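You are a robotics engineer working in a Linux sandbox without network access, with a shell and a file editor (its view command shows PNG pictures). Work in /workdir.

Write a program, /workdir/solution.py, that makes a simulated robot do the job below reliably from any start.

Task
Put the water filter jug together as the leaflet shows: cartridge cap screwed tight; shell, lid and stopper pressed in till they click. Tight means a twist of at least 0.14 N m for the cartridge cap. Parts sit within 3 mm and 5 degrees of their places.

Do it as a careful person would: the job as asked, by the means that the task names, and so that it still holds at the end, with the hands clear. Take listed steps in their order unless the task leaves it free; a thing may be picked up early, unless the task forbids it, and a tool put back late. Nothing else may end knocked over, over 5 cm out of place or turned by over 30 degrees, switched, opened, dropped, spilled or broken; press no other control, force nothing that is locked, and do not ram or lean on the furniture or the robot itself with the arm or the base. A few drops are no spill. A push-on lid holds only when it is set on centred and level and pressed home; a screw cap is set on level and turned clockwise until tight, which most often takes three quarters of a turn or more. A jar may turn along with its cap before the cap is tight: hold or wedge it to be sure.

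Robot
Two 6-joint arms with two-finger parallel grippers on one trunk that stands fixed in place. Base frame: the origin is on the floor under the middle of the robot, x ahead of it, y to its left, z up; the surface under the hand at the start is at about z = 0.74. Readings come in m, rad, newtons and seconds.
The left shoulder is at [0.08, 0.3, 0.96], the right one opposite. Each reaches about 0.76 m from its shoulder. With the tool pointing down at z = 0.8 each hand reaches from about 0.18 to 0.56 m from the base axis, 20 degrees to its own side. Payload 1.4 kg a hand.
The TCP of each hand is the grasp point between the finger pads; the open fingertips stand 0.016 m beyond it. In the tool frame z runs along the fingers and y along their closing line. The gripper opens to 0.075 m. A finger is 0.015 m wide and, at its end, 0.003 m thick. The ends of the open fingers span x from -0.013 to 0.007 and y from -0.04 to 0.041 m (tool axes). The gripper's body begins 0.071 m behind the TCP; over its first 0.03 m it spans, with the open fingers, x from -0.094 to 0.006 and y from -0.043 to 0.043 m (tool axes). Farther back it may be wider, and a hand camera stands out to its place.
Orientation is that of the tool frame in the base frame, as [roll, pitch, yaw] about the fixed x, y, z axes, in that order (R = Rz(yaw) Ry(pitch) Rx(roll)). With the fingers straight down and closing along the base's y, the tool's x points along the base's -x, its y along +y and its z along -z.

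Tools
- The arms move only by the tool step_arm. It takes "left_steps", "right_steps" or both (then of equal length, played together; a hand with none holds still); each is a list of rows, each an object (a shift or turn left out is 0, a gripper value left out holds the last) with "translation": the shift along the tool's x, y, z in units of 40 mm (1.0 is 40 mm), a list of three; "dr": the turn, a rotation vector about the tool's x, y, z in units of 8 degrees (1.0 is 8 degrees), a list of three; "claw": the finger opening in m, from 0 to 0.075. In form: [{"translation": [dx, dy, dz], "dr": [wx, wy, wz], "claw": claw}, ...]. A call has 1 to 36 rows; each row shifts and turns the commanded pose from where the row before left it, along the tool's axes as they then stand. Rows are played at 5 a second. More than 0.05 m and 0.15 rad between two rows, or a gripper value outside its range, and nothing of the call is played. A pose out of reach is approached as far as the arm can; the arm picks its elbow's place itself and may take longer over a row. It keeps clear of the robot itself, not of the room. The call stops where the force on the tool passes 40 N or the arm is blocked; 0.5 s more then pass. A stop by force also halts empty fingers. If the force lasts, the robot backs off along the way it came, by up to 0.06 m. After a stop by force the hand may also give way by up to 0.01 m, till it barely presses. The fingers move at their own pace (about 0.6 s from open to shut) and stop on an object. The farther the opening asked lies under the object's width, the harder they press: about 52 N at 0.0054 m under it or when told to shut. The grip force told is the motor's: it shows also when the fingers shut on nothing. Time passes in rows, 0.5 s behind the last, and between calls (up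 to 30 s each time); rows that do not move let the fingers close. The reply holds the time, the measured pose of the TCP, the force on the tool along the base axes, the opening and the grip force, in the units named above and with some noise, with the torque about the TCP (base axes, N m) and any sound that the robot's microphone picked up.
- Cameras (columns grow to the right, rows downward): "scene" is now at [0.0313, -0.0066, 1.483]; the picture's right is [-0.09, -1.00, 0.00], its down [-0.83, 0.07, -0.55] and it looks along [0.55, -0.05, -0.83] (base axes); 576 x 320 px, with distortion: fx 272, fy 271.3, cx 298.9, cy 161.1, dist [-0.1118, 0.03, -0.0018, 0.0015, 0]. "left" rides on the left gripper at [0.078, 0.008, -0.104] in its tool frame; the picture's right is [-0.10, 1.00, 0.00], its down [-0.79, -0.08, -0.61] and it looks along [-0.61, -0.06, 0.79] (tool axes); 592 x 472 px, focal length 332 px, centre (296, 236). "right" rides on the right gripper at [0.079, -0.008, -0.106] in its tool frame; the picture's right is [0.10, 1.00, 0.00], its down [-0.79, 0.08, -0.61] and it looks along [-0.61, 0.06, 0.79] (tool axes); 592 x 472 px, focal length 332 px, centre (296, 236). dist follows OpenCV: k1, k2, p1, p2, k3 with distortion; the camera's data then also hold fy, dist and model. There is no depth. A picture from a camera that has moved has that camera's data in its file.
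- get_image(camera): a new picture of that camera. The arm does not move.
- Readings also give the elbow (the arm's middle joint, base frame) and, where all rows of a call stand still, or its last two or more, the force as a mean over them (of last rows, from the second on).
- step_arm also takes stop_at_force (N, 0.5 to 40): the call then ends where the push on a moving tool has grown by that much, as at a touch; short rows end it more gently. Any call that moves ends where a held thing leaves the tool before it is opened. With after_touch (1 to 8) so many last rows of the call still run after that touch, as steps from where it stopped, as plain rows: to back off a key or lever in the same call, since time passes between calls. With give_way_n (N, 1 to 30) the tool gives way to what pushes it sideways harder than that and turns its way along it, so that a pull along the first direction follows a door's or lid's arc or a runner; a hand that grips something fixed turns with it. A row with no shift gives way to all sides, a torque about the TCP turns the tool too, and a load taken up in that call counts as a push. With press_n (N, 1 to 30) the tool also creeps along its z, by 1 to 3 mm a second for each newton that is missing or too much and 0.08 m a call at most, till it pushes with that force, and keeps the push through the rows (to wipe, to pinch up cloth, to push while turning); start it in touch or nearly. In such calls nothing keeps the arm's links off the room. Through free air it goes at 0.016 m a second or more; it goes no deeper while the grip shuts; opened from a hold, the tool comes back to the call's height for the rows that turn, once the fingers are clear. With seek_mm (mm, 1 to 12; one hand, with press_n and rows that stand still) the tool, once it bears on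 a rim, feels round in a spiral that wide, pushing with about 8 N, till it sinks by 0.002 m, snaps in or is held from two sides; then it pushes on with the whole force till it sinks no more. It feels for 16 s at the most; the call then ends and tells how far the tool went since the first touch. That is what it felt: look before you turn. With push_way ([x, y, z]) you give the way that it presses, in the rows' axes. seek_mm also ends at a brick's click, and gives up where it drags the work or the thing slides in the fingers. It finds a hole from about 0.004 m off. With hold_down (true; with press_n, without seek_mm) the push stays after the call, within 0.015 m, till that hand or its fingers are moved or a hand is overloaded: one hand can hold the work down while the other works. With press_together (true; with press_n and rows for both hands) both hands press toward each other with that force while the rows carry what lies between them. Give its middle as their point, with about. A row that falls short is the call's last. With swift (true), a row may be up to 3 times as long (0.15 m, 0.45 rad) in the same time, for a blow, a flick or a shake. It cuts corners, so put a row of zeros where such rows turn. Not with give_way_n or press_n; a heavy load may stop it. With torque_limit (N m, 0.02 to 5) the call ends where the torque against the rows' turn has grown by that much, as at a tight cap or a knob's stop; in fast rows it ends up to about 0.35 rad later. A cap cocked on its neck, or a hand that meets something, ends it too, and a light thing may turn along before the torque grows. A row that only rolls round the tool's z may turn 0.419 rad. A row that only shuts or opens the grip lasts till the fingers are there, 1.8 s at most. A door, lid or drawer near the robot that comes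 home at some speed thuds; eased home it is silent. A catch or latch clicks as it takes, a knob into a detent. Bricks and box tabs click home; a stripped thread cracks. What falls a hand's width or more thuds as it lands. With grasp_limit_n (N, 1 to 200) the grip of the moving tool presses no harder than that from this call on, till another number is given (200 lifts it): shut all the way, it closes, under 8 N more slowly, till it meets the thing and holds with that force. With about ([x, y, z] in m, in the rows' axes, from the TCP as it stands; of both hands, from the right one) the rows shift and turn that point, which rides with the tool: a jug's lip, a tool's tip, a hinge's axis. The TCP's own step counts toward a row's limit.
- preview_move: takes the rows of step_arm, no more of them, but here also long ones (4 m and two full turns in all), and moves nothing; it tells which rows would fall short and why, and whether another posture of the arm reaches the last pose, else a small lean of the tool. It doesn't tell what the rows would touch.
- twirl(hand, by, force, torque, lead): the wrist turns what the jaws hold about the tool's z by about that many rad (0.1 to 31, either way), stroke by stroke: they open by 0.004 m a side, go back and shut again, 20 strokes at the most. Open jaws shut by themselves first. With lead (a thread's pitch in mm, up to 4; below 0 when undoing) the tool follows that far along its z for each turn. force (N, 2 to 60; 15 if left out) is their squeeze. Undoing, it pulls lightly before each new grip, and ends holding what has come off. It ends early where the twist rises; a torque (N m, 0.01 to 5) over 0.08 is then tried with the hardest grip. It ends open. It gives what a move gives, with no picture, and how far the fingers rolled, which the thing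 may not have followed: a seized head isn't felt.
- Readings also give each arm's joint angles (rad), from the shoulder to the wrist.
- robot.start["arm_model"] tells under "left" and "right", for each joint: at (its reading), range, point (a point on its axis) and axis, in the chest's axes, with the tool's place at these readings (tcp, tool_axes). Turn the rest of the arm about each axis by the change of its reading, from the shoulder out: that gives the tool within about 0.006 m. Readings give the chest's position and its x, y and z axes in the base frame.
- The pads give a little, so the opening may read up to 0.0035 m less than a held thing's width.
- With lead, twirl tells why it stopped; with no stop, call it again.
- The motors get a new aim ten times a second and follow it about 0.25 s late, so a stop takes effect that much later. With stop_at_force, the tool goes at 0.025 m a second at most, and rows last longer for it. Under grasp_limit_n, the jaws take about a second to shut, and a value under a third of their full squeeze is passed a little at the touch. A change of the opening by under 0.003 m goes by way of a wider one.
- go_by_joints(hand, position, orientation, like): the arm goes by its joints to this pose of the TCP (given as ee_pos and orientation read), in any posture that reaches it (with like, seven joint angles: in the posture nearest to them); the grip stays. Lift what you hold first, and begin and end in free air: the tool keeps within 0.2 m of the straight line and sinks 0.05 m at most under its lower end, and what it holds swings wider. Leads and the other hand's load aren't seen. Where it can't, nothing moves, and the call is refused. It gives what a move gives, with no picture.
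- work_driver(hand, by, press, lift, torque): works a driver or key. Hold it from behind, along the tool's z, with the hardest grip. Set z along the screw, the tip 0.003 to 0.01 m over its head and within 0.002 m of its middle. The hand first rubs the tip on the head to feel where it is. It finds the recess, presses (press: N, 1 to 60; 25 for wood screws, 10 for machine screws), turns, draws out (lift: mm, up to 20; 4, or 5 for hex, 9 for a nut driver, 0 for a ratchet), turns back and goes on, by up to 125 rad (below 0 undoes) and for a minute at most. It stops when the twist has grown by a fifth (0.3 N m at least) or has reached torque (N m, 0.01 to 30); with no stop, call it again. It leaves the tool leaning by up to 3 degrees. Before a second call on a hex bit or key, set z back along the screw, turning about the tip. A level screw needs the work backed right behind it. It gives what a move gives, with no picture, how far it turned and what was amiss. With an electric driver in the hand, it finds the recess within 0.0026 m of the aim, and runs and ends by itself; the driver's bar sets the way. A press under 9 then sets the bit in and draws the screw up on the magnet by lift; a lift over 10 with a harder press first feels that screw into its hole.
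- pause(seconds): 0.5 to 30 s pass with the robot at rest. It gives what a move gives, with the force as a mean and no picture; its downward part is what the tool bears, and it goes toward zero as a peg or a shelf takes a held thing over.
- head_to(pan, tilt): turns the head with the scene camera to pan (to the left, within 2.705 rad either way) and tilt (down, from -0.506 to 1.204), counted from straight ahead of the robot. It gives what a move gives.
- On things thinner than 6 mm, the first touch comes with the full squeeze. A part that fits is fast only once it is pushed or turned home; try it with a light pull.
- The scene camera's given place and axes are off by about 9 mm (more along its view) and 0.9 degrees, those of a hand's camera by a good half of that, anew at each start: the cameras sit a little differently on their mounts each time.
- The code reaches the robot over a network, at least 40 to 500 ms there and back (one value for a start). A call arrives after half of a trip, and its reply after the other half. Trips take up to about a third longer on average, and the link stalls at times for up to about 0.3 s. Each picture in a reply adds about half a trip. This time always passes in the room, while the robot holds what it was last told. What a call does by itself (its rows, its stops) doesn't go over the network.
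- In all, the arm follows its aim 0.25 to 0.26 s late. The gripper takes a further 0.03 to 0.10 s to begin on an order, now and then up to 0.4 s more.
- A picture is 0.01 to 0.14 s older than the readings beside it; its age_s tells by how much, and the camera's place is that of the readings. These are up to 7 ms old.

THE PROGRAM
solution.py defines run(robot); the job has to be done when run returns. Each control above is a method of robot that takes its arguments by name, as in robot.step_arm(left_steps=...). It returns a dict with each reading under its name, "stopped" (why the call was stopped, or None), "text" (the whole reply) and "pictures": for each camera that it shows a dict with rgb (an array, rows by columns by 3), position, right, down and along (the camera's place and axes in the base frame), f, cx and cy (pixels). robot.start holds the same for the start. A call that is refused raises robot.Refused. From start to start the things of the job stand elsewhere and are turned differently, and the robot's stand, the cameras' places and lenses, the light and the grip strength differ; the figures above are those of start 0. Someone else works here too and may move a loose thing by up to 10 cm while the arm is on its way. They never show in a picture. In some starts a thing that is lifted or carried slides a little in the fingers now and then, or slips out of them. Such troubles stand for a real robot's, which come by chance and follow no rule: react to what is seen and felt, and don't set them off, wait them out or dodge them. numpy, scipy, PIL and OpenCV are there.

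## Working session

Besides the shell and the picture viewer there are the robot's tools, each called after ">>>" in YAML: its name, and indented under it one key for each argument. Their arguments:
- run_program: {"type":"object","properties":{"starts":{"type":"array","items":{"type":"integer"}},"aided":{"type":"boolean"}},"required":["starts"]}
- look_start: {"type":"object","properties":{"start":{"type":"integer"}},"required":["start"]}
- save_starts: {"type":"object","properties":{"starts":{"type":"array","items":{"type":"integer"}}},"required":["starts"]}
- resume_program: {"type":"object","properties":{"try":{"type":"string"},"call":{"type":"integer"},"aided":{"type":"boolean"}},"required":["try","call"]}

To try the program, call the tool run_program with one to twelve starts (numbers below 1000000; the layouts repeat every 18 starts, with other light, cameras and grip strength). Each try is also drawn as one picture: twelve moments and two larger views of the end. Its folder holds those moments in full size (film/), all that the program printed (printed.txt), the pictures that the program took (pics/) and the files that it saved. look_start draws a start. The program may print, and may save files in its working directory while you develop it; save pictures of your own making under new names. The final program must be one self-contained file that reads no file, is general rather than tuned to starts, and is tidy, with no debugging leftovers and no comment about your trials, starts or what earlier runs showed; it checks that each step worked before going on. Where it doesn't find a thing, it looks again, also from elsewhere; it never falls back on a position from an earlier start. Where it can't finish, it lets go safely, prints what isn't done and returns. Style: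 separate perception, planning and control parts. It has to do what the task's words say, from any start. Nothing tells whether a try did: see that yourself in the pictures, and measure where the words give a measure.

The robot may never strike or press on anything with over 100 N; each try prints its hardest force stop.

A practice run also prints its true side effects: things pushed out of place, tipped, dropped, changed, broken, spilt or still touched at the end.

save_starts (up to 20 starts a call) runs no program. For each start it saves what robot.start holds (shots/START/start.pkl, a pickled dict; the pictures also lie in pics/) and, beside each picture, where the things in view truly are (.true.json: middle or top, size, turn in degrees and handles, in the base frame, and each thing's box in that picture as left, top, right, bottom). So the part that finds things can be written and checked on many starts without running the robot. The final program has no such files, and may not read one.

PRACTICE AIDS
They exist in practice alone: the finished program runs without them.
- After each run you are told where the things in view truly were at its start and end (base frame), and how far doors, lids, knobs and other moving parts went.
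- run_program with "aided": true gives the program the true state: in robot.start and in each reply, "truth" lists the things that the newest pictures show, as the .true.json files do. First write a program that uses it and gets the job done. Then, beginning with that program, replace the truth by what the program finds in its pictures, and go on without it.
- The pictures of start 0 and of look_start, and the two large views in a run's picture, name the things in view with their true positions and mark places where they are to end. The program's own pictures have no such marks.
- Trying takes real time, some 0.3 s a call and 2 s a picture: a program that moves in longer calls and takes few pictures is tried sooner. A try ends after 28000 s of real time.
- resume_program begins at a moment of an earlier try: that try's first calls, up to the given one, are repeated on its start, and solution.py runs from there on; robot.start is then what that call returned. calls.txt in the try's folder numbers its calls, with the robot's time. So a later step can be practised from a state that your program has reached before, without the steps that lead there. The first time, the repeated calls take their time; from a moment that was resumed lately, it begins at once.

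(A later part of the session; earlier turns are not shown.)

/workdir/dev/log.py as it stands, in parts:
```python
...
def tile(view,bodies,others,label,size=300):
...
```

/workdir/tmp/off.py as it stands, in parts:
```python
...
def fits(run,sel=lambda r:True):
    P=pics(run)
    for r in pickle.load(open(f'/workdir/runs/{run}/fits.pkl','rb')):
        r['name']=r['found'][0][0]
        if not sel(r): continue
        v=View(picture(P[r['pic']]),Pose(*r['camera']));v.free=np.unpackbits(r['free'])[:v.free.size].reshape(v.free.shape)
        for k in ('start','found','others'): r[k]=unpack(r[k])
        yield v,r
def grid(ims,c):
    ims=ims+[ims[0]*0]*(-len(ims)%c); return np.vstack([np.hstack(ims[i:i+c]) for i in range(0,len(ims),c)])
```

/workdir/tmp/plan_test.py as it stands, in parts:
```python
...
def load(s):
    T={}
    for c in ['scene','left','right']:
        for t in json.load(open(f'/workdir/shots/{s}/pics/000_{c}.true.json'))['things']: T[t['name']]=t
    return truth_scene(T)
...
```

```bash
cd /workdir; ./lg 013_start51 546 600 "OFFSET|TRUTH|clasp"| cut -c1-150; echo; ./lg 013_start43 644 800 "OFFSET|TRUTH|clasp|TEXT"| cut -c1-110 | awk '!/TRUTH/ || (++n%3==0)'; cat runs/013_start50/printed.txt; ls runs/013_start50
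```

```text
[556 t734] TRUTH jug [392.9 37.5] -92.0 | tank [1.1 -2.5 0 ] y110 t0 | stopper [1.1 -2.5 82.7] y69 t0
[558 t737] OFFSET 0.70 [0.1 0.6 0 ] sight [0.5 -0.8 -0.3]
[558 t737] TRUTH jug [392.9 37.5] -92.0 | tank [1.1 -2.5 0 ] y110 t0 | stopper [1.1 -2.5 82.7] y69 t0
[561 t747] OFFSET 0.46 [3.3 -3.2 0 ] sight [0.5 0.8 -0.3]
[561 t747] TRUTH jug [392.9 37.5] -92.0 | tank [1.1 -2.5 0 ] y110 t0 | stopper [1.1 -2.5 82.7] y69 t0
[561 t747] clasp left stopper c[4 0 18.4] ax[-28.6 -0 ] tilt150.0 
[564 t758] TRUTH jug [392.9 37.5] -92.0 | tank [1.1 -2.5 0 ] y110 t0 | stopper [1.1 -2.5 82.7] y69 t0
[567 t761] TRUTH jug [392.9 37.5] -92.0 | tank [1.1 -2.5 0 ] y110 t0 | stopper [1.1 -2.5 82.7] y69 t0
[587 t780] OFFSET 0.70 [-3.6 3.9 0 ] sight [0.5 -0.8 -0.3]
[587 t780] TRUTH jug [392.9 37.5] -92.0 | tank [-2.9 0.5 0 ] y110 t0 | stopper [-2.9 0.5 82.7] y69 t0
[590 t790] OFFSET 0.47 [-2 -3.3 0 ] sight [0.4 0.9 -0.3]
[590 t790] TRUTH jug [392.9 37.5] -92.0 | tank [-2.9 0.5 0 ] y110 t0 | stopper [-2.9 0.5 82.7] y69 t0

[644 t940] TEXT heard: snap
[654 t950] OFFSET 0.61 [-4.2 2.7 0 ] sight [0.9 -0.5 -0.2]
[657 t961] OFFSET 0.56 [-0.8 0.8 0 ] sight [0.7 0.7 -0.3]
[657 t961] TRUTH jug [490.9 92.5] -92.0 | tank [-0.9 -0.5 0 ] y-111 t0 | stopper [-0.9 -0.5 82.7] y-148 t0
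[657 t961] clasp left stopper c[4 0 18.4] ax[-28.6 -0 ] tilt150.0 
[683 t995] OFFSET 0.61 [-5.7 1.3 0 ] sight [0.9 -0.5 -0.2]
[683 t995] TRUTH jug [490.9 92.5] -92.0 | tank [0.1 -0.5 0 ] y-111 t0 | stopper [0.1 -0.5 82.7] y-148 t0
[686 t1005] OFFSET 0.55 [-1.6 1.1 0 ] sight [0.7 0.6 -0.3]
[686 t1005] clasp left stopper c[4 0 18.4] ax[-28.6 -0 ] tilt150.0 
[692 t1020] TRUTH jug [490.9 92.5] -92.0 | tank [0.1 -0.5 0 ] y-111 t0 | stopper [0.1 -0.5 82.7] y-148 t0
[706 t1034] TEXT heard: pop
[707 t1034] TEXT heard: snap
[712 t1040] OFFSET 0.61 [-2.7 0.5 0 ] sight [0.9 -0.5 -0.2]
[715 t1050] OFFSET 0.54 [1.7 -1.3 0 ] sight [0.7 0.6 -0.3]
[715 t1050] clasp left stopper c[4 0 18.4] ax[-28.6 -0 ] tilt150.0 
[718 t1061] TRUTH jug [491.9 92.5] -92.0 | tank [2.1 -1.5 0 ] y-111 t0 | stopper [2.1 -1.5 82.7] y-148 t0
[736 t1082] OFFSET 0.59 [-5.1 1.7 0 ] sight [0.9 -0.5 -0.2]
[739 t1092] OFFSET 0.54 [-0.1 2.5 0 ] sight [0.7 0.6 -0.3]
[739 t1092] TRUTH jug [491.9 92.5] -92.0 | tank [0.1 -0.5 0 ] y-111 t0 | stopper [0.1 -0.5 82.7] y-148 t0
[739 t1092] clasp left stopper c[4 0 18.4] ax[-28.6 -0 ] tilt150.0 
[762 t1124] OFFSET 0.61 [-1.6 3 0 ] sight [0.9 -0.5 -0.2]
[762 t1124] TRUTH jug [491.9 92.5] -92.0 | tank [1.1 -0.5 0 ] y-111 t0 | stopper [1.1 -0.5 82.7] y-148 t0
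[765 t1134] OFFSET 0.53 [1.9 3.3 0 ] sight [0.7 0.6 -0.3]
[765 t1134] clasp left stopper c[4 0 18.4] ax[-28.6 -0 ] tilt150.0 
[771 t1149] TRUTH jug [491.9 92.5] -92.0 | tank [1.1 -0.5 0 ] y-111 t0 | stopper [1.1 -0.5 82.7] y-148 t0
[782 t1160] TEXT heard: pop
[783 t1160] TEXT heard: snap
[794 t1181] OFFSET 0.52 [-3.6 1.4 0 ] sight [0.8 -0.5 -0.3]
[797 t1191] OFFSET 0.55 [0.6 -0.3 0 ] sight [0.7 0.6 -0.3]
calls 642 sim 1084 wall 1635 cpu 190
calls.txt
film
film.png
fits.pkl
fits0.jpg
fits1.jpg
fits2.jpg
fits3.jpg
log.txt
moves.txt
pics
printed.txt
solution.py
states.pkl
```

```bash
cd /workdir; ./lg 013_start40 193 270 | grep -vE "TRUTH|JUG|survey|free_hands|recover" | cut -c1-150 | head -50; ./mv_ 013_start40 200 212
```

```text
[195 t269] SURVEY screen [440 467] cap [349 -83] lid [288 363] stopper [268 12]
[195 t269] look_at screen c[440.2 467.2 749.5] ax[0 0.] tilt0.0 
[197 t274] examine 0.84 screen c[446.5 465.1 750.1] ax[42.5 13.5] tilt128.9 moved [6.3 -2.1 0.6]
[197 t274] take left screen c[-7.9 0 13.9] ax[-40.5 -0 ] tilt45.0 
[199 t305] take 0.79 screen c[447.2 464.6 749.8] ax[45.8 9.1] tilt125.4 moved [7.5 -2 -0.6]
[201 t307] take 0.69 screen c[446.6 465.6 750.3] ax[54 6.7] tilt108.1 moved [-0.6 0.9 0.5]
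[210 t318] TROUBLE in take : the fingers missed the screen
[217 t327] SURVEY screen [457 453] cap [349 -83] lid [288 363] stopper [262 11]
[217 t327] fit screen
[217 t327] fetch screen
[217 t327] examine screen
[219 t330] SURVEY screen [457 449] cap [349 -83] lid [288 363] stopper [268 12]
[219 t330] look_at screen c[457.6 449.9 749.5] ax[0 0.] tilt0.0 
[221 t334] examine 0.84 screen c[463.9 447.5 750.8] ax[44 9.7] tilt128.1 moved [6.3 -2.4 1.3]
[221 t334] TROUBLE in fetch : neither hand can get there
[228 t374] SURVEY screen [457 449] cap [349 -83] lid [288 363] stopper [262 11]
[228 t374] fit screen
[228 t374] fetch screen
[228 t374] examine screen
[230 t376] SURVEY screen [457 449] cap [349 -83] lid [288 363] stopper [268 12]
[230 t376] look_at screen c[457 449.4 749.5] ax[0 0.] tilt0.0 
[232 t381] examine 0.84 screen c[463.4 446.7 750.5] ax[43 10.9] tilt129.3 moved [6.4 -2.6 1 ]
[232 t381] TROUBLE in fetch : neither hand can get there
[239 t420] SURVEY screen [456 452] cap [349 -83] lid [288 363] stopper [262 11]
[239 t420] fit screen
[239 t420] fetch screen
[239 t420] examine screen
[241 t423] SURVEY screen [456 452] cap [349 -83] lid [288 363] stopper [269 12]
[241 t423] look_at screen c[456.3 452.5 749.5] ax[0 0.] tilt0.0 
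[243 t427] examine 0.84 screen c[463.1 447.9 749.5] ax[43.2 9.3] tilt129.5 moved [6.8 -4.5 0 ]
[243 t427] TROUBLE in fetch : neither hand can get there
[250 t467] SURVEY screen [455 451] cap [349 -83] lid [288 363] stopper [262 11]
[250 t467] fit screen
[250 t467] fetch screen
[250 t467] examine screen
[252 t469] SURVEY screen [455 451] cap [349 -83] lid [288 363] stopper [265 12]
[252 t469] look_at screen c[455.7 451.9 749.5] ax[0 0.] tilt0.0 
[254 t474] examine 0.83 screen c[463.7 446.8 750.6] ax[44.9 9.5] tilt126.7 moved [7.9 -5.1 1.1]
[254 t474] take left screen c[-9.2 0 12.1] ax[-49.6 -0 ] tilt60.0 
[256 t506] take 0.64 screen c[461.2 447.5 749 ] ax[43.6 -1.9] tilt130.4 moved [7.5 -2.4 -3.8]
[256 t506] TROUBLE in take : the pose is out of reach
[263 t515] SURVEY screen [458 451] cap [349 -83] lid [288 363] stopper [265 12]
[263 t515] fit screen
[263 t515] fetch screen
[263 t515] examine screen
[265 t517] SURVEY screen [458 451] cap [349 -83] lid [288 363] stopper [269 12]
[265 t517] look_at screen c[458 451.2 749.5] ax[0 0.] tilt0.0 
[267 t522] examine 0.84 screen c[463.3 446 749.8] ax[43.8 9.6] tilt128.5 moved [5.3 -5.2 0.3]
[267 t522] TROUBLE in fetch : neither hand can get there
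200 t307.0 l 5 p [434.6 462.1 780.6] lag [0.7 1.3 3.5] [0.1 -0.6 0 ] F [3.1 0.4 0.2] T [-1 6 5] w75.0 dq [3 -11 4 -3 -3 -2]
202 t309.4 l 8 p [433.3 460 767.9] lag [0 4.4 -8.8] [1.3 0.1 -0.1] F [-2.7 0.6 8 ] T [-28 0 -11] w75.0 dq [1 24 4 -34 18 -12]
203 t310.4 l 2 p [433.6 460.8 767.4] lag [-0.2 6.7 -14.5] [2.1 0.3 0.2] F [-2.7 0.4 11.7] T [-44 4 -19] w75.0 dq [1 39 7 -56 32 -11]
204 t311.3 l 2 p [433.5 461 766.3] lag [-0.3 9 -19.2] [3.2 0.5 0.6] F [-6.5 -1.5 14.6] T [-56 -6 -19] w75.0 dq [-3 51 11 -77 54 -11]
205 t312.3 l 2 p [433.3 461 765.5] lag [-0.2 11.4 -23.5] [4.1 0.9 0.5] F [-8.8 -1.3 15.6] T [-60 -5 -29] w75.0 dq [-5 64 7 -87 70 -16]
206 t313.3 l 2 p [433.3 461.5 764.2] lag [-0.2 13.3 -26.7] [5 1.2 0.5] F [-9.6 -1.6 19.8] T [-71 -11 -35] w75.0 dq [-8 73 6 -97 87 -20]
207 t314.2 l 2 p [433.3 461.7 763.3] lag [-0.1 15.2 -29.4] [5.8 1.3 0.5] F [-10.2 -1.8 19.9] T [-81 -9 -38] w75.0 dq [-9 79 7 -110 98 -25]
208 t315.2 l 2 p [433.3 461.9 763 ] lag [-0.1 16.9 -32 ] [6 1.2 0.5] F [-12.1 -2.2 23.3] T [-47 -1 -21] w75.0 dq [-7 87 7 -120 100 -27]
209 t316.6 l 2 p [448.7 460.1 764.1] lag [-15.5 18.7 -33.1] [5.8 4.3 1.7] F [-6.3 -1.7 16.5] T [-48 8 -16] w32.2 dq [6 75 14 -64 124 -32]
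210 t317.6 l 2 p [449.2 460.4 764.1] lag [-16 18.4 -33.1] [5.8 4.5 1.9] F [-4.6 -2.4 16.5] T [-42 12 -17] w32.2 dq [5 74 13 -59 126 -30]
211 t318.3 l 1 p [450.4 456.2 767.1] lag [-1.2 4.2 -3 ] [1 0.3 0.3] F [0.5 1.1 -1 ] T [-4 -5 -1] w32.2 dq [3 6 2 -10 18 -6]
212 t319.1 l 1 p [450.3 457.4 766.9] lag [-1.1 3 0.2] [0.8 0.5 0.5] F [1.1 0.4 0.1] T [-3 2 2] w32.2 dq [1 -2 -2 5 17 0]
```

```bash
cd /workdir; ./lg 013_start47 205 290 | grep -vE "TRUTH|JUG|survey|free_hands|recover|SURVEY|examine scr|look_at" | cut -c1-130 | head -50; ./mv_ 013_start47 215 223
```

```text
[207 t284] check_seat right carbon block 0.0040
[208 t284] take_fix 0.83 tank c[393.2 -12.8 909.8] ax[1.7 -0.7] tilt1.9 moved [4.7 3.9 -2.2]
[208 t284] FIX [396.8 -14.3 873.9] [1.5 -0.9] 
[208 t284] fit screen
[208 t284] fetch screen
[213 t297] examine 0.85 screen c[427.8 -239.2 750.8] ax[40.7 10.9] tilt132.7 moved [1.5 10.5 -14.7]
[213 t297] take right screen c[-7.9 0 13.9] ax[-40.5 -0 ] tilt45.0 
[215 t328] take 0.83 screen c[428.6 -239.1 751 ] ax[41.2 16 ] tilt129.5 moved [2.8 10.3 -15.4]
[217 t330] take 0.75 screen c[431.6 -242.1 752.7] ax[49.3 19.9] tilt111.8 moved [3 -2.9 1.7]
[222 t337] STOPPED stopped in row 2 (right hand): the force on the tool passed its limit at 40 N (the readings are from after the 
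[222 t337] TROUBLE in take : the arm was stopped (stopped in row 2 (right hand): the force on the tool passed its limit at 40 N (t
[229 t348] fit screen
[229 t348] fetch screen
[233 t356] examine 0.84 screen c[428.1 -239.5 750.8] ax[42 12.6] tilt130.0 moved [2.3 9.9 -14.7]
[233 t356] take right screen c[-7.9 0 13.9] ax[-40.5 -0 ] tilt45.0 
[235 t388] take 0.82 screen c[428.7 -239.1 751.3] ax[42.2 18.4] tilt126.6 moved [3.4 9.9 -15.2]
[237 t390] take 0.64 screen c[432.2 -242.5 753.1] ax[50.3 23.4] tilt104.5 moved [3.6 -3.4 1.8]
[240 t395] STOPPED stopped in row 2 (right hand): the force on the tool passed its limit at 44 N (the readings are from after the 
[240 t395] TROUBLE in take : the arm was stopped (stopped in row 2 (right hand): the force on the tool passed its limit at 44 N (t
[247 t406] fit screen
[247 t406] fetch screen
[251 t415] examine 0.84 screen c[428 -238.6 751.4] ax[42.5 12.4] tilt129.4 moved [2.7 13.1 -14.1]
[251 t415] take right screen c[-7.9 0 13.9] ax[-40.5 -0 ] tilt45.0 
[253 t446] take 0.82 screen c[428.6 -239 751.4] ax[41.8 19.1] tilt126.6 moved [3.8 12.3 -15.1]
[256 t450] take 0.44 screen c[419.2 -248.5 758.9] ax[40.7 19.8] tilt127.8 moved [-9.4 -9.5 7.5]
[264 t460] TROUBLE in take : the fingers missed the screen
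[271 t470] fit screen
[271 t470] fetch screen
[275 t479] examine 0.72 screen c[483.5 -224.6 763.6] ax[1 -2.7] tilt2.9 moved [-3.2 8.4 -1.9]
[275 t479] take right screen c[0.7 0 15.4] ax[-19.6 -0 ] tilt160.0 
[277 t483] take 0.73 screen c[484.8 -228.2 764.2] ax[1 -1.9] tilt2.1 moved [-1.8 4.9 -1.3]
[279 t485] take 0.72 screen c[485.6 -229.2 764.2] ax[1.1 -1.8] tilt2.1 moved [0.9 -1.1 0 ]
[287 t494] check_held 0.75 screen c[482.9 -229.7 797.3] ax[2 -2.] tilt2.8 moved [-0.3 -0 1.1]
[287 t494] insert right
[289 t500] check_held 0.83 screen c[386.1 -17.8 981.1] ax[-0.4 0.1] tilt0.4 moved [-0 -0.1 0.1]
[289 t500] take_fix 0.85 tank c[392.8 -12 909.4] ax[2 -0.9] tilt2.2 moved [4.3 4.8 -2.6]
[289 t500] FIX [395.8 -13.3 873.7] [1.9 -0.9] held foot [-8.7 -4.4 98.4] tilt 2.7 | in hand [4.1 0.1 23.1] lean 20.7 side -0.4
[290 t501] enter right 
216 t330.4 r 6 p [420.1 -243.3 788.1] lag [-0.7 -0.5 -2.1] [0 0.3 0.1] F [3 -0.3 1 ] T [-9 6 -6] w75.0 dq [-1 6 1 -2 1 3]
218 t333.0 r 8 p [416.9 -245.7 773.2] lag [3.1 -1.4 -10.8] [0.3 -1.1 0.6] F [-3.4 0.9 13.2] T [-62 -9 -23] w74.8 dq [-7 31 15 -62 9 15]
219 t334.1 r 2 p [416.9 -245.9 772.8] lag [5.2 -2.2 -18 ] [0.6 -1.8 1 ] F [-7.4 1.7 18.7] T [-82 -16 -32] w74.5 dq [-13 53 23 -104 18 26]
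220 t335.1 r 2 p [417.1 -246.3 772.3] lag [7.1 -2.7 -24.9] [0.7 -2.1 1.4] F [-9.7 2.7 27.5] T [-112 -10 -42] w74.5 dq [-16 78 23 -133 24 34]
221 t336.2 r 2 p [417.1 -246.4 771.8] lag [9.1 -3.2 -31.3] [0.8 -2.2 1.4] F [-13.5 2.3 30.4] T [-122 -17 -41] w74.5 dq [-18 103 18 -155 25 36]
222 t337.3 r 2 p [411.4 -246.6 774.5] lag [16.8 -3.5 -40.6] [1.2 -4 1.7] F [0.3 0 1.1] T [-2 11 -2] w75.0 dq [-24 137 20 -220 33 45]
223 t338.2 r 1 p [417 -245.9 775.1] lag [-5.6 -0.7 -0.6] [-0.2 1.4 0 ] F [0.4 0.9 1.9] T [-2 13 -4] w75.0 dq [0 -1 -1 26 -1 1]
```

```bash
cd /workdir; ls runs/013_start47/pics | sed -n '1,200p' | tr '\n' ' ' | cut -c1-600; echo; python - <<'E'
import json,glob,pickle
for s in range(18):
    T={}
    for f in glob.glob(f'shots/{s}/pics/*.true.json'):
        d=json.load(open(f))
        for t in (d if isinstance(d,list) else d.get('things',d)): T[t['name']]=t
    print(s,' | '.join(f"{n.split()[-1]} {int(T[n]['centre'][0]*1000)},{int(T[n]['centre'][1]*1000)},{int(T[n]['centre'][2]*1000)} t{T[n]['tilt']}" for n in ('filter jug','filter tank','cartridge shell','carbon block','filter screen','cartridge cap','tank lid','filler stopper') if n in T))
E
```

```text
000_left.json 000_left.png 000_right.json 000_right.png 000_scene.json 000_scene.png 002_left.json 002_left.png 004_left.json 004_left.png 008_right.json 008_right.png 010_right.json 010_right.png 014_scene.json 014_scene.png 016_scene.json 016_scene.png 019_left.json 019_left.png 023_right.json 023_right.png 027_scene.json 027_scene.png 030_left.json 030_left.png 032_left.json 032_left.png 035_left.json 035_left.png 047_left.json 047_left.png 049_left.json 049_left.png 052_left.json 052_left.png 057_left.json 057_left.png 086_left.json 086_left.png 090_scene.json 090_scene.png 093_right.json 

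0 jug 442,65,841 t0 | tank 462,239,792 t0 | shell 598,28,777 t0 | block 373,-276,771 t0 | screen 580,-69,750 t0 | cap 363,-81,769 t0 | lid 499,416,770 t0 | stopper 297,349,754 t0
1 jug 392,115,841 t0 | tank 422,295,792 t0 | shell 301,-102,793 t0 | block 283,127,787 t0 | screen 511,39,761 t46 | cap 562,-43,753 t0 | lid 348,402,770 t0 | stopper 553,314,754 t0
2 jug 442,115,841 t0 | tank 472,295,792 t0 | shell 382,-253,770 t81 | block 301,77,771 t0 | screen 536,-62,766 t0 | cap 572,113,762 t20 | lid 397,476,769 t17 | stopper 537,498,754 t0
3 jug 392,-35,841 t0 | tank 422,145,792 t0 | shell 542,-237,777 t0 | block 401,-169,787 t0 | screen 378,-362,757 t24 | cap 525,-150,762 t19 | lid 320,324,766 t13 | stopper 464,337,761 t39
4 jug 392,65,841 t0 | tank 498,259,792 t0 | shell 532,12,777 t0 | block 570,-167,761 t90 | screen 266,11,758 t29 | cap 348,-84,769 t0 | lid 297,364,770 t0 | stopper 442,461,754 t0
5 jug 392,15,841 t0 | tank 448,192,792 t0 | shell 479,-373,770 t81 | block 559,57,771 t0 | screen 524,-87,757 t24 | cap 375,-270,769 t0 | lid 430,365,770 t0 | stopper 254,98,754 t0
6 jug 492,115,841 t0 | tank 522,295,792 t0 | shell 644,-156,777 t0 | block 639,52,771 t0 | screen 397,-129,766 t0 | cap 537,-212,762 t19 | lid 442,474,769 t18 | stopper 598,461,770 t0
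7 jug 492,65,841 t0 | tank 564,258,792 t0 | shell 678,-105,770 t81 | block 422,-70,787 t0 | screen 611,-220,762 t46 | cap 507,-269,761 t16 | lid 458,443,765 t13 | stopper 432,297,770 t0
8 jug 492,-35,841 t0 | tank 642,142,785 t11 | shell 350,-39,777 t0 | block 330,87,761 t90 | screen 354,-195,750 t0 | cap 578,-317,769 t0 | lid 424,212,770 t0 | stopper 508,347,754 t0
9 jug 442,65,841 t0 | tank 472,245,792 t0 | shell 594,-125,777 t0 | block 285,-6,761 t90 | screen 461,-276,750 t0 | cap 350,-171,769 t0 | lid 388,430,768 t16 | stopper 303,141,754 t0
10 jug 392,15,841 t0 | tank 548,97,785 t10 | shell 318,-161,793 t0 | block 448,-199,787 t0 | screen 525,-66,750 t0 | cap 534,-264,753 t0 | lid 316,350,768 t10 | stopper 441,409,754 t0
11 jug 392,-35,841 t0 | tank 561,188,776 t0 | shell 548,-196,777 t0 | block 392,-401,761 t90 | screen 425,-245,766 t0 | cap 259,-89,762 t19 | lid 306,312,766 t11 | stopper 487,300,770 t0
12 jug 492,-35,841 t0 | tank 522,145,792 t0 | shell 411,-223,793 t0 | block 593,-317,787 t0 | screen 351,-80,750 t0 | cap 503,-315,769 t0 | lid 420,332,765 t13 | stopper 627,291,754 t0
13 jug 392,-85,841 t0 | tank 547,182,785 t10 | shell 295,-421,777 t0 | block 558,-184,771 t0 | screen 253,-326,750 t0 | cap 478,-330,769 t0 | lid 277,262,764 t11 | stopper 256,53,754 t0
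14 jug 342,65,841 t0 | tank 476,259,787 t13 | shell 531,-92,770 t81 | block 414,-266,771 t0 | screen 214,-120,758 t27 | cap 463,-182,765 t28 | lid 235,405,764 t12 | stopper 342,294,770 t0
15 jug 392,15,841 t0 | tank 300,201,792 t0 | shell 546,17,777 t0 | block 566,-241,761 t90 | screen 535,-91,750 t0 | cap 323,-287,769 t0 | lid 325,379,766 t14 | stopper 546,194,754 t0
16 jug 442,115,841 t0 | tank 472,295,792 t0 | shell 599,190,777 t0 | block 362,-56,787 t0 | screen 395,-221,750 t0 | cap 552,-200,762 t19 | lid 406,453,770 t0 | stopper 577,422,754 t0
17 jug 442,15,841 t0 | tank 472,195,792 t0 | shell 340,-212,793 t0 | block 619,-163,761 t90 | screen 311,-67,750 t0 | cap 492,-262,769 t0 | lid 460,399,764 t12 | stopper 581,350,754 t0
```

```bash
cd /workdir; cat src/20_vision.py; cat tmp/off.py
```

```text
# ======================================================================================
# Perception: fitting outlines to pictures
# ======================================================================================

PAINT = {"white": (200, 202, 200), "blue": (55, 105, 185), "black": (40, 40, 42)}
GROUND_PAINT = (125.0, 95.0, 60.0)
GLASS_STEP = (-1.3, 0.0, 1.3)  # a wall of the jug makes things bluer; a step longer than 1 lets fainter edges count
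# One finger's outline as its hand's camera sees it, in tool axes, y counted from the pad.
FINGER = MM * np.array([(3.2, 25.2, -60.2), (5.6, 23.3, -49.4), (5.5, 7.5, -11.4), (5.3, 2.6, 16.3),
                        (3.9, 0.3, 16.8), (-8.6, -0.4, 12.9), (-55.4, 2.5, -40.2)])


def sample(image, xy):
    """Bilinear look-up of an image at pixel positions of shape (n, m, 2)."""
    xy = xy.astype(np.float32)
    return cv2.remap(image, xy[..., 0], xy[..., 1], cv2.INTER_LINEAR, borderMode=cv2.BORDER_REPLICATE)


def camera_of(picture):
    axes = np.c_[picture["right"], picture["down"], picture["along"]]
    return Pose(Rotation.from_matrix(axes).as_matrix(), picture["position"])


def finger_outlines(opening):
    return [(FINGER + [0, opening / 2, 0]) * [1, side, 1] for side in (1, -1)]


class View:
    """A picture freed of distortion, with its camera's frame."""

    def __init__(self, picture, camera=None, zoom=1):
        self.camera = camera or camera_of(picture)
        self.f = zoom * float(picture["f"])
        self.middle = zoom * np.array([picture["cx"], picture["cy"]]) - 0.5
        self.rgb = np.asarray(picture["rgb"], np.float32)
        if "dist" in picture:
            lens = np.array([[picture["f"], 0, picture["cx"] - 0.5], [0, picture["fy"], picture["cy"] - 0.5], [0, 0, 1]])
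            ideal = np.array([[self.f, 0, self.middle[0]], [0, self.f, self.middle[1]], [0, 0, 1]])
            size = (zoom * self.rgb.shape[1], zoom * self.rgb.shape[0])
            maps = cv2.initUndistortRectifyMap(lens, np.array(picture["dist"], float), None, ideal, size, cv2.CV_32FC1)
            self.rgb = cv2.remap(self.rgb, *maps, cv2.INTER_CUBIC, borderMode=cv2.BORDER_REPLICATE).clip(0, 255)
        elif zoom != 1:
            self.rgb = cv2.resize(self.rgb, None, fx=zoom, fy=zoom, interpolation=cv2.INTER_CUBIC).clip(0, 255)
        self.smooth = cv2.GaussianBlur(self.rgb, (0, 0), 0.6)
        self.gx = cv2.Scharr(self.smooth, -1, 1, 0) / 32
        self.gy = cv2.Scharr(self.smooth, -1, 0, 1) / 32
        self.free = np.zeros(self.rgb.shape[:2], np.uint8)
        self.free[3:-3, 3:-3] = 1
        self._coarse = None

    def project(self, points):
        local = (np.asarray(points) - self.camera.p) @ self.camera.R
        return self.middle + self.f * local[..., :2] / np.maximum(local[..., 2:], 0.005)

    def rays(self, pixels):
        xy = (np.asarray(pixels, float) - self.middle) / self.f
        return np.concatenate([xy, np.ones_like(xy[..., :1])], -1) @ self.camera.R.T

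    def on_level(self, pixels, z):
        """The points at height z that these pixels show."""
        rays = self.rays(pixels)
        return self.camera.p + rays * (z - self.camera.p[2]) / np.minimum(rays[..., 2:], -1e-3)

    def shows(self, pixels):
        x, y = np.rint(pixels).astype(int).T
        return self.free[np.clip(y, 0, len(self.free) - 1), np.clip(x, 0, self.free.shape[1] - 1)] > 0

    def overlap(self, a, b):
        """Whether two bodies may overlap in the picture."""
        sights = [body.centre - self.camera.p for body in (a, b)]
        sizes = [np.hypot(body.shape.radius, body.shape.height / 2) / norm(sight) for body, sight in zip((a, b), sights)]
        return angle_between(*sights) < np.arcsin(np.minimum(sizes, 1)).sum()

    def cover(self, points, margin=3):
        """Leaves out the area that a polygon in space hides."""
        polygon = [np.rint(self.project(points)).astype(np.int32)]
        cv2.fillPoly(self.free, polygon, 0)
        cv2.polylines(self.free, polygon, True, 0, 2 * margin + 1)

    def cover_gripper(self, tool, opening):
        for finger in finger_outlines(opening):
            self.cover(tool.apply(finger))
        self.cover(tool.apply([(5 * MM, y, z) for y, z in ((-0.1, -0.057), (0.1, -0.057), (0.1, -0.1), (-0.1, -0.1))]))

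    def normals(self, points, tangents):
        along = unit(self.project(points + 1e-4 * tangents) - self.project(points))
        return along[:, ::-1] * [1, -1]

    def slopes(self, points, normals):
        """How far each point's image moves along its normal, per metre that the point moves."""
        local = (points - self.camera.p) @ self.camera.R
        depth = local[:, 2:]
        return (self.f / depth * np.c_[normals, -(normals * local[:, :2] / depth).sum(1)]) @ self.camera.R.T

    def paint(self, pixels, bodies):
        """The colours that the bodies, lit from above, should have at these pixels."""
        rays = self.rays(pixels)
        depth, colour = np.full(len(rays), np.inf), np.tile(GROUND_PAINT, (len(rays), 1))
        for body in bodies:
            t, normal = body.cast(self.camera.p, rays)
            nearer = t < depth
            depth[nearer] = t[nearer]
            colour[nearer] = (0.6 + 0.4 * normal[nearer, 2:]) * PAINT[body.shape.colour]
        return colour

    def edges(self, pixels, normals, contrast, reach):
        """For each outline point: how far along its normal the best fitting edge lies, and how clear it is."""
        steps = np.arange(-2 * reach - 1, 2 * reach + 1.01, 0.5)
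        xy = pixels[:, None] + steps[:, None] * normals[:, None]
        gx, gy = sample(self.gx, xy), sample(self.gy, xy)
        nx, ny = normals.T[:, :, None, None].astype(np.float32)
        crossing, along = gx * nx + gy * ny, gx * ny - gy * nx
        size = np.sqrt(np.einsum("ijk,ijk->ij", crossing, crossing))
        level = 1.2 + 0.02 * sample(self.smooth, xy[:, ::3]).mean(axis=(1, 2))[:, None]
        level /= np.linalg.norm(contrast, axis=1, keepdims=True).clip(1)
        clear = np.maximum(size - 1.5 * np.sqrt(np.einsum("ijk,ijk->ij", along, along)), 0) / level
        clear = clear ** 2 / (1 + clear ** 2) * (0.8 + 0.2 * np.tanh(clear / 6))
        clear *= np.einsum("ijk,ik->ij", crossing, contrast.astype(np.float32)) >= -0.1 * size
        before, here, after = size[:, :-2], size[:, 1:-1], size[:, 2:]
        clear = clear[:, 1:-1] * ((here >= before) & (here > after))
        offset = steps[1:-1] + 0.25 * np.clip((after - before) / np.maximum(2 * here - before - after, 1e-6), -1, 1)
        pick = np.arange(len(pixels)), (clear * np.exp(-0.5 * (offset / reach) ** 2)).argmax(1)
        return offset[pick], clear[pick]

    def coarse(self):
        """Colour gradients at half size, scaled by the brightness around them, in a blank frame."""
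        if self._coarse is None:
            small = cv2.pyrDown(self.rgb)
            scale = self.free[::2, ::2, None] / (48 + cv2.blur(small.mean(2), (7, 7))[..., None])
            self._coarse = [np.pad(scale * cv2.Scharr(small, -1, *d), ((80, 80), (80, 80), (0, 0))) for d in ((1, 0), (0, 1))]
        return self._coarse


def outline(view, bodies, others=(), pitch=3.0):
    """The visible edge points of bodies, their tangents, and the colour step expected across each."""
    eye = view.camera.p
    solid = [b for b in (*bodies, *others) if b.shape.colour in PAINT]
    pieces = []
    for body in bodies:
        points, tangents, outward = body.lines(eye, pitch * norm(body.centre - eye) / view.f)
        near = [other for other in solid if view.overlap(body, other)]
        seen = view.shows(view.project(points))
        for other in near:
            seen[seen] = other.crossings(eye, points[seen] + 0.15 * MM * outward[seen] - eye).min((0, 2)) > 1
        points, tangents = points[seen], tangents[seen]
        pixels, normals = view.project(points), view.normals(points, tangents)
        if body.shape.colour in PAINT:
            before, after = np.split(view.paint(np.vstack([pixels - 0.5 * normals, pixels + 0.5 * normals]), near), 2)
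            pieces.append((points, tangents, unit(after - before) * (np.linalg.norm(after - before, axis=1)[:, None] > 18)))
        else:
            before, after = (np.isfinite(body.crossings(eye, view.rays(pixels + s * normals))).sum((0, 2)) for s in (-0.5, 0.5))
            edge = before != after
            pieces.append((points[edge], tangents[edge], np.outer(np.sign(after - before)[edge], GLASS_STEP)))
    return [np.vstack(column) for column in zip(*pieces)]


def robust_step(jacobian, offset, clear, reach, stiffness, so_far):
    """One step of a reweighted least-squares fit to edges under a prior. Also gives each point's agreement."""
    step = np.zeros(len(so_far))
    for _ in range(4):
        weighted = jacobian.T * (clear / (1 + ((offset - jacobian @ step) / (0.5 * reach)) ** 2) ** 1.5)
        step = np.linalg.solve(weighted @ jacobian + stiffness, weighted @ offset - stiffness @ so_far)
    return step, clear * np.exp(-0.5 * ((offset - jacobian @ step) / 0.8) ** 2)


def refine(view, bodies, others=(), reaches=(4, 3, 2, 1.5, 1, 1), place_sd=0.03, axis_sd=0.1):
    """Moves bodies as one until their outline lies on the picture's edges. Gives the match, 0 to 1, and them."""
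    pivot, total, match, moved = bodies[0].centre, np.zeros(6), 0.0, list(bodies)
    stiffness = 4 * np.diag(np.r_[np.ones(3) * place_sd, np.ones(3) * axis_sd] ** -2)
    for reach in reaches:
        points, tangents, contrast = outline(view, moved, others)
        if len(points) < 15:
            return 0.0, moved
        normals = view.normals(points, tangents)
        offset, clear = view.edges(view.project(points), normals, contrast, reach)
        slope = view.slopes(points, normals)
        jacobian = np.c_[slope, np.cross(points - moved[0].centre, slope)]
        step, agreement = robust_step(jacobian, offset, clear, reach, stiffness, total)
        total += step
        moved = [b.moved(Pose().turned(rot(total[3:]), pivot).shifted(total[:3])) for b in bodies]
        match = float(agreement.sum() / (len(agreement) + 5))
    return match, moved


def slide(view, bodies, others, window, count=3):
    """Slides the bodies' outline over a window of the picture. Gives the best scores with the bodies moved there."""
    points, tangents, contrast = outline(view, bodies, others, 5.0)
    if len(points) < 12:
        return []
    keep = slice(None, None, 1 + len(points) // 160)
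    cells = np.rint(view.project(points[keep]) / 2).astype(int) + 80
    normals = view.normals(points[keep], tangents[keep])
    half = int(np.clip(window / 2, 2, 78))
    score = np.zeros((2 * half + 1, 2 * half + 1), np.float32)
    for (x, y), (nx, ny), step in zip(cells, normals.astype(np.float32), contrast[keep].astype(np.float32)):
        gx, gy = (g[y - half:y + half + 1, x - half:x + half + 1] for g in view.coarse())
        crossing, along = gx * nx + gy * ny, gx * ny - gy * nx
        size = np.einsum("ijk,ijk->ij", crossing, crossing)
        score += (crossing @ step >= 0) * size / (1 / max(1, step @ step) + size + 6 * np.einsum("ijk,ijk->ij", along, along))
    ys, xs = np.nonzero(score >= cv2.dilate(score, np.ones((5, 5))))
    eye, centre, found = view.camera.p, bodies[0].centre, []
    for i in np.argsort(-score[ys, xs])[:count]:
        ray = view.rays(view.project(centre) + 2.0 * np.array([xs[i] - half, ys[i] - half]))
        shift = ray * ((centre - eye) @ view.camera.R[:, 2]) + eye - centre
        found.append((float(score[ys[i], xs[i]]) / (len(cells) + 3), [b.shifted(shift) for b in bodies]))
    return found


def best_first(scored):
    return sorted(scored, key=lambda entry: -entry[0])


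def locate(view, bodies, others=(), radius=0.015, axis_sd=0.1):
    """Finds bodies, as one, within a radius of where they are expected. Gives the match and them."""
    sight = bodies[0].centre - view.camera.p
    steps = int(np.clip(radius / (0.03 * norm(sight)), 1, 4))
    trials = []
    for depth in np.linspace(-0.8, 0.8, 2 * steps + 1) * radius:
        trials += slide(view, [b.shifted(unit(sight) * depth) for b in bodies], others, view.f * radius / norm(sight))
    starts = [bodies] + [moved for _, moved in best_first(trials)[:4]]
    match, found = best_first(refine(view, start, others, axis_sd=axis_sd) for start in starts)[0]
    return refine(view, found, others, (1.5, 1, 1), axis_sd=axis_sd) if match > 0 else (match, found)


def calibrate_mount(shots, stated):
    """Where a hand's camera truly sits in the tool frame, from (picture, opening) pairs that show the fingers."""
    views = [View(picture) for picture, _ in shots]
    models = []
    for _, opening in shots:
        rows = [(a + s * (b - a), side * unit(b - a))
                for side, finger in zip((1, -1), finger_outlines(opening))
                for a, b, count in zip(finger, finger[1:], (6, 24, 10, 2, 5, 24))
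                for s in (np.arange(count) + 1.5) / (count + 2)]
        models.append([np.array(column) for column in zip(*rows)])
    stiffness = np.diag([0.004 ** -2] * 3 + [0.006 ** -2] * 3)

    def fit(error, reaches):
        for reach in reaches:
            terms = []
            for view, (points, tangents) in zip(views, models):
                view.camera = Pose(rot(error[3:]) @ stated.R, stated.p + error[:3])
                pixels, normals = view.project(points), view.normals(points, tangents)
                offset, clear = view.edges(pixels, normals, np.full((len(points), 3), -0.58), reach)
                slope = view.slopes(points, normals)
                terms.append((-np.c_[slope, np.cross(points - view.camera.p, slope)], offset, clear * view.shows(pixels)))
            step, agreement = robust_step(*map(np.concatenate, zip(*terms)), reach, stiffness, error)
            error = error + step
        return float(agreement.mean()), error

    starts = [np.r_[stated.R @ shift, 0, 0, 0] for shift in 0.008 * np.vstack([np.zeros(3), np.eye(3), -np.eye(3)])]
    _, error = best_first(fit(start, (12, 10, 8, 6, 4, 3, 2)) for start in starts)[0]
    match, error = fit(error, (2, 1.5, 1, 1, 1))
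    return match, Pose(rot(error[3:]) @ stated.R, stated.p + error[:3])


import sys,json,pickle,glob,time,os; sys.path.insert(0,'/workdir/tmp')
from sol import *
import sol
np.set_printoptions(precision=1,suppress=True,linewidth=170)
SH={s.name:s for s in (JUG,*PARTS)}
src=open('/workdir/dev/log.py').read(); exec(src[src.index('def tile'):src.index('def keep')]); exec(src[src.index('def mm'):src.index('_call=')])
def pics(run):
    calls=[int(l.split()[0]) for l in open(f'/workdir/runs/{run}/calls.txt') if 'get_image' in l]
    fs=sorted((f for f in glob.glob(f'/workdir/runs/{run}/pics/*.png') if '/000_' not in f),key=lambda f:int(os.path.basename(f).split('_')[0]))
    return dict(zip(calls[len(calls)-len(fs):],fs))
def picture(f):
    p=json.load(open(f[:-3]+'json'));p['rgb']=cv2.imread(f)[:,:,::-1];return p
def unpack(bs): return [x for b in bs for x in (Jug(b[1],b[2],b[3] if len(b)>3 else (0,-1,0)).pieces() if b[0]=='jug' else [Body(SH[b[0]],b[1],b[2])])]
def fits(run,sel=lambda r:True):
    P=pics(run)
    for r in pickle.load(open(f'/workdir/runs/{run}/fits.pkl','rb')):
        r['name']=r['found'][0][0]
        if not sel(r): continue
        v=View(picture(P[r['pic']]),Pose(*r['camera']));v.free=np.unpackbits(r['free'])[:v.free.size].reshape(v.free.shape)
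        for k in ('start','found','others'): r[k]=unpack(r[k])
        yield v,r
def grid(ims,c):
    ims=ims+[ims[0]*0]*(-len(ims)%c); return np.vstack([np.hstack(ims[i:i+c]) for i in range(0,len(ims),c)])
```

```bash
cd /workdir/tmp; cat > v1.py <<'E'
from off import *
ims=[]
for run,calls in (('013_start47',(213,215)),('013_start40',(197,199)),('013_start50',range(195,216)),('013_start45',range(153,168))):
    n=0
    for v,r in fits(run,lambda r:r['pic'] in calls and r['label'] in('examine','take')):
        if n<2: ims.append(tile(v,r['found'],r['others'],f"{run[-2:]} {r['pic']} {r['label']} {r['name'][-6:]} {r['match']:.2f}",size=260))
        n+=1
cv2.imwrite('v1.png',grid(ims,4))
E
OMP_NUM_THREADS=1 python v1.py; cd ..; ./lg 013_start45 153 215 "examine 0|take |TROUBLE" | cut -c1-130;  ./lg 013_start45 300 345 "examine 0|take |TROUBLE" | cut -c1-130
```

```text
[163 t225] examine 0.62 carbon block c[286.4 -20.4 764.5] ax[57.1 -3.7] tilt87.1 moved [-5.8 -9.2 3.4]
[163 t225] take right carbon block c[-2 0 8.] ax[-55.3 -0 ] tilt105.0 
[166 t267] take 0.60 carbon block c[282.7 0.8 763 ] ax[57.1 -3.6] tilt92.9 moved [-9.5 12.1 1.9]
[168 t270] TROUBLE in take : something holds the hand back
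[179 t292] examine 0.61 carbon block c[286.6 -20.9 764.5] ax[57.1 -3.6] tilt87.0 moved [-5.6 -9.6 3.4]
[179 t292] take right carbon block c[-2 0 8.] ax[-55.3 -0 ] tilt105.0 
[182 t334] take 0.61 carbon block c[282.8 0.5 763.2] ax[57.1 -3.5] tilt93.1 moved [-9.4 11.8 2.1]
[184 t336] TROUBLE in take : something holds the hand back
[195 t358] examine 0.62 carbon block c[287.3 -20.7 764.5] ax[57.1 -3.7] tilt86.9 moved [-4.9 -9.5 3.4]
[195 t358] take right carbon block c[-2 0 8.] ax[55.3 -0 ] tilt75.0 
[198 t400] take 0.59 carbon block c[281.3 0.5 762.9] ax[-57.1 4.1] tilt87.2 moved [-10.9 11.8 1.8]
[199 t402] TROUBLE in take : something holds the hand back
[210 t423] examine 0.61 carbon block c[282.5 2.4 764.3] ax[-57.2 3.4] tilt87.9 moved [-9.7 13.7 3.2]
[210 t423] take right carbon block c[-2 0 8.] ax[-49.6 -0 ] tilt120.0 
[212 t447] take 0.66 carbon block c[282.4 -2 762.7] ax[57.1 -4.3] tilt91.3 moved [-9.8 9.3 1.6]
[215 t450] take 0.62 carbon block c[280.2 -0.6 762.9] ax[57.1 -4.4] tilt88.9 moved [-2.2 1.4 0.3]
[317 t577] examine 0.86 screen c[468.1 -274.3 735.7] ax[42.9 5.9] tilt130.8 moved [4.8 1.7 -13.8]
[317 t577] take right screen c[-9.2 0 12.1] ax[-49.6 -0 ] tilt60.0 
[319 t609] take 0.56 screen c[466.8 -275.5 730 ] ax[37.1 8.1] tilt138.5 moved [4.1 0.2 -20.5]
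[320 t611] TROUBLE in take : the pose is out of reach
[330 t627] examine 0.86 screen c[468 -274.5 735.8] ax[43.8 6 ] tilt129.5 moved [5.3 1.1 -13.7]
[330 t627] take right screen c[-9.2 0 12.1] ax[-49.6 -0 ] tilt60.0 
[332 t658] take 0.61 screen c[465.3 -275.9 732.6] ax[35 9.6] tilt140.7 moved [3.2 -0.5 -17.9]
[332 t658] TROUBLE in take : the pose is out of reach
[343 t675] examine 0.79 screen c[462.8 -274.6 748.9] ax[-1.8 0.5] tilt1.9 moved [0.6 0.7 -0.6]
[343 t675] take right screen c[3.5 0 14.5] ax[-36.8 -0 ] tilt140.0 
[345 t680] take 0.68 screen c[462.5 -274.9 752.7] ax[-1.1 -1.8] tilt2.1 moved [0.3 0.4 3.2]
```

View /workdir/tmp/v1.png

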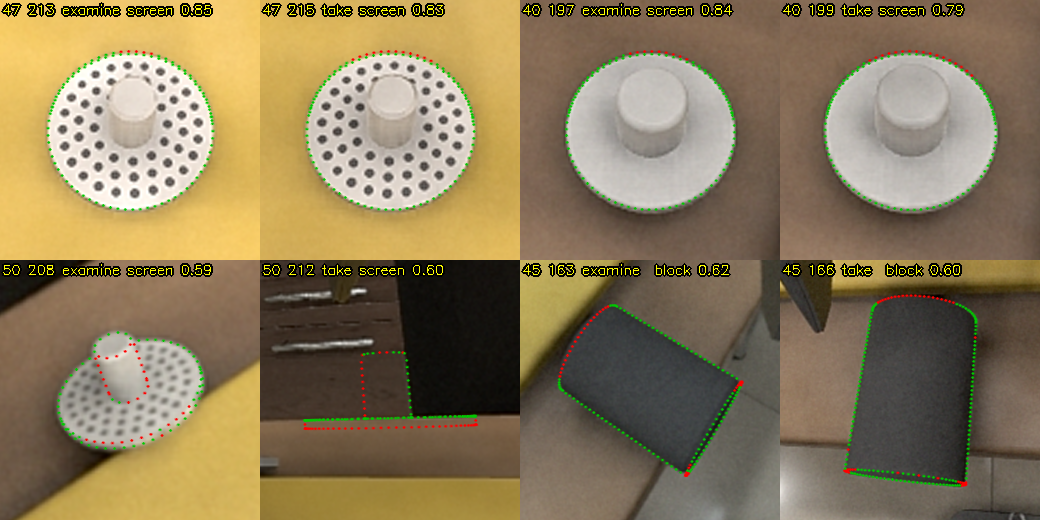

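```bash
cd /workdir; ./mv_ 013_start45 164 170; ./mv_ 013_start45 196 200;  grep -E "JUG" runs/013_start45/log.txt | awk '{printf "%s %s %s %s %s; ", $1,$5,$6,$7,$8}' | cut -c1-900; echo; grep -E "^ *168 " runs/013_start45/calls.txt | cut -c1-400; ./lg 013_start50 200 280 "examine 0|take |TROUBLE" | cut -c1-130; ./lg 013_start38 170 200 "examine 0|take |TROUBLE" | cut -c1-130; ./lg 013_start43 220 250 "examine 0|take |TROUBLE" | cut -c1-130;  ./lg 013_start51 195 225 "examine 0|take |TROUBLE" | cut -c1-130
```

```text
164 t261.9 l 29 p [162.4 581.2 1009.7] lag [0.2 0.7 0.3] [0.2 -0.1 0.1] F [0.1 -0.7 0.9] T [3 0 -2] w74.7 dq [1 0 -1 -2 0 1]
165 t267.1 r 23 p [298.6 -20.1 814.2] lag [-0.8 2 -0.7] [0.5 0 -0.1] F [-2.5 -1.7 -0.1] T [-2 1 2] w71.9 dq [3 0 5 -10 7 -3]
167 t269.0 r 5 p [296.8 -0.9 803.1] lag [-10.4 -2.6 -10.4] [-1.5 2 0.7] F [-1.5 -1.9 1.9] T [1 -2 0] w71.9 dq [11 29 7 8 2 0]
168 t269.9 r 2 p [298.5 3.6 801.3] lag [-19.4 -8.9 -15.9] [-3 3.9 0.9] F [-2.1 -3.1 3.3] T [12 -10 2] w71.9 dq [14 41 21 25 3 2]
169 t270.7 r 1 p [300.5 4 802.7] lag [-2 -0.4 -1.4] [-0.3 0.3 0.2] F [1.7 0.9 -0.6] T [9 -2 4] w71.9 dq [3 4 0 5 -1 1]
170 t271.5 r 1 p [300.5 4.1 803.2] lag [-2 -0.5 -0.5] [-0.3 0.2 0.2] F [1.8 -0.1 0 ] T [3 -3 -1] w71.9 dq [3 1 1 5 -2 0]
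196 t394.8 l 29 p [163 581.6 1009.6] lag [-0.4 0.3 0.4] [0.1 -0.3 0.2] F [2.6 4.2 2.6] T [-5 2 7] w74.7 dq [4 -3 1 -2 -4 1]
197 t400.2 r 24 p [298.5 -13.5 817 ] lag [-0.4 0.6 -3.1] [-0.2 0.5 0 ] F [-4.1 -2.6 0.6] T [0 -4 4] w71.9 dq [1 15 -10 5 3 0]
199 t402.1 r 5 p [298.5 5.3 805.1] lag [-13.3 -5.8 -12.2] [-2.1 2.9 0.5] F [-1.4 -2.3 2.2] T [7 -5 5] w71.9 dq [9 34 12 17 7 0]
200 t403.0 r 1 p [300 5.8 806.5] lag [-1.5 -0.5 -1.4] [-0.3 0.2 0.2] F [3.4 3.9 -0.2] T [-3 7 -4] w71.9 dq [2 3 2 1 -1 1]
[14 [442.8 116.2] -89 ; [22 [443.4 84.5] -88 ; [77 [445.3 82.7] -89 ; [105 [445.3 82.8] -89 ; [161 [445.5 82.8] -89 ; [175 [447.2 94.1] -88 ; [177 [447.3 94.1] -88 ; [191 [447.4 101.6] -86 ; [193 [447.4 101.6] -86 ; [206 [449.2 120.9] -87 ; [208 [449.2 120.9] -87 ; [240 [444.6 129.1] -99 ; [315 [444.7 129.3] -99 ; [326 [444.7 129.3] -99 ; [328 [444.7 129.3] -99 ; [339 [444.7 129.4] -99 ; [341 [444.7 129.3] -99 ; [379 [444.9 129.5] -99 ; [575 [446.6 128.9] -100 ; [619 [446. 128.4] -99 ; 

168 269.9 s step_arm
[208 t300] examine 0.59 screen c[209.2 -98.3 762.6] ax[-26.8 -1.8] tilt27.9 moved [-5.9 14.2 -2.9]
[208 t300] take left screen c[4.6 0 10.4] ax[-53.8 -0 ] tilt110.0 
[212 t333] take 0.60 screen c[192.8 -87.3 764.3] ax[-23.8 3.7] tilt24.9 moved [-24.2 26.3 6.2]
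[214 t335] take 0.62 screen c[195.8 -95.1 764.2] ax[-18.3 3.8] tilt19.0 moved [3 -7.8 -0.1]
[216 t338] TROUBLE in take : the fingers missed the screen
[236 t379] examine 0.66 screen c[207.4 -94.3 753 ] ax[-50.5 20.6] tilt107.7 moved [-7.9 18.4 -12.5]
[236 t379] TROUBLE in fetch : neither hand can get there
[251 t440] examine 0.61 screen c[210.3 -98.4 762.8] ax[-26.9 -2 ] tilt28.1 moved [-5.5 21.5 13.3]
[251 t440] take left screen c[4.6 0 10.4] ax[-53.8 -0 ] tilt110.0 
[255 t486] take 0.59 screen c[190 -90.7 763.3] ax[-23.8 3.6] tilt24.8 moved [-23.7 27.8 5.1]
[257 t488] take 0.63 screen c[186.5 -100.5 760.9] ax[-18 4.] tilt18.7 moved [-3.5 -9.8 -2.3]
[264 t496] TROUBLE in take : the fingers missed the screen
[280 t530] examine 0.59 screen c[210.4 -98.7 763 ] ax[-26.9 -2.4] tilt28.1 moved [-9.2 17 13.5]
[280 t530] take left screen c[4.6 0 10.4] ax[-53.8 -0 ] tilt110.0 
[177 t299] examine 0.89 carbon block c[301.3 79.7 773.2] ax[0.2 0.6] tilt0.6 moved [-4.3 3.3 2.2]
[177 t299] take left carbon block c[8 0 29.4] ax[-24.2 -0 ] tilt155.0 
[179 t304] take 0.80 carbon block c[300.8 75.3 770.6] ax[0.5 2 ] tilt2.0 moved [-4.7 -1.1 -0.4]
[181 t307] take 0.78 carbon block c[300.7 75.2 770.6] ax[0.5 2.1] tilt2.2 moved [-0.1 -0 0.1]
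[188 t317] TROUBLE in fetch : neither hand can get there
[223 t314] examine 0.91 carbon block c[419.9 -70.6 783.6] ax[1.6 -1.4] tilt2.1 moved [-12.2 -2.5 -3.4]
[223 t314] take left carbon block c[9.9 0 28.7] ax[-28.6 -0 ] tilt150.0 
[226 t326] take 0.88 carbon block c[425.5 -81.1 794.7] ax[-3.8 2.6] tilt4.6 moved [-6.7 -13 7.7]
[228 t328] take 0.86 carbon block c[422 -82.9 796.2] ax[-4.2 2.8] tilt5.0 moved [-3.5 -1.8 1.5]
[234 t335] TROUBLE in fetch : neither hand can get there
[200 t271] examine 0.74 stopper c[545.7 192.7 752.9] ax[0.7 0.6] tilt0.9 moved [-12 -3.4 2.4]
[205 t286] examine 0.73 screen c[536.1 -85.2 751.8] ax[-0.2 -3 ] tilt3.0 moved [2.4 4.3 -13.7]
[205 t286] take right screen c[1.4 0 15.4] ax[-24.2 -0 ] tilt155.0 
[207 t290] take 0.04 screen c[547.6 -118.1 730.3] ax[0 -0.] tilt0.0 moved [2.7 -26.5 -19.2]
[207 t290] TROUBLE in take : the screen is not where it was
[218 t310] examine 0.74 screen c[541.2 -162.9 750.4] ax[-0.7 -2.2] tilt2.3 moved [-8.7 4.3 0.9]
[218 t310] take right screen c[1.4 0 15.4] ax[-24.2 -0 ] tilt155.0 
[220 t314] take 0.71 screen c[541 -163.2 752.1] ax[-0.2 -2.9] tilt3.0 moved [-8.9 3.9 2.6]
[222 t316] take 0.73 screen c[540.7 -163.9 751.2] ax[0.1 -3 ] tilt3.0 moved [-0.3 -0.7 -0.9]
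```

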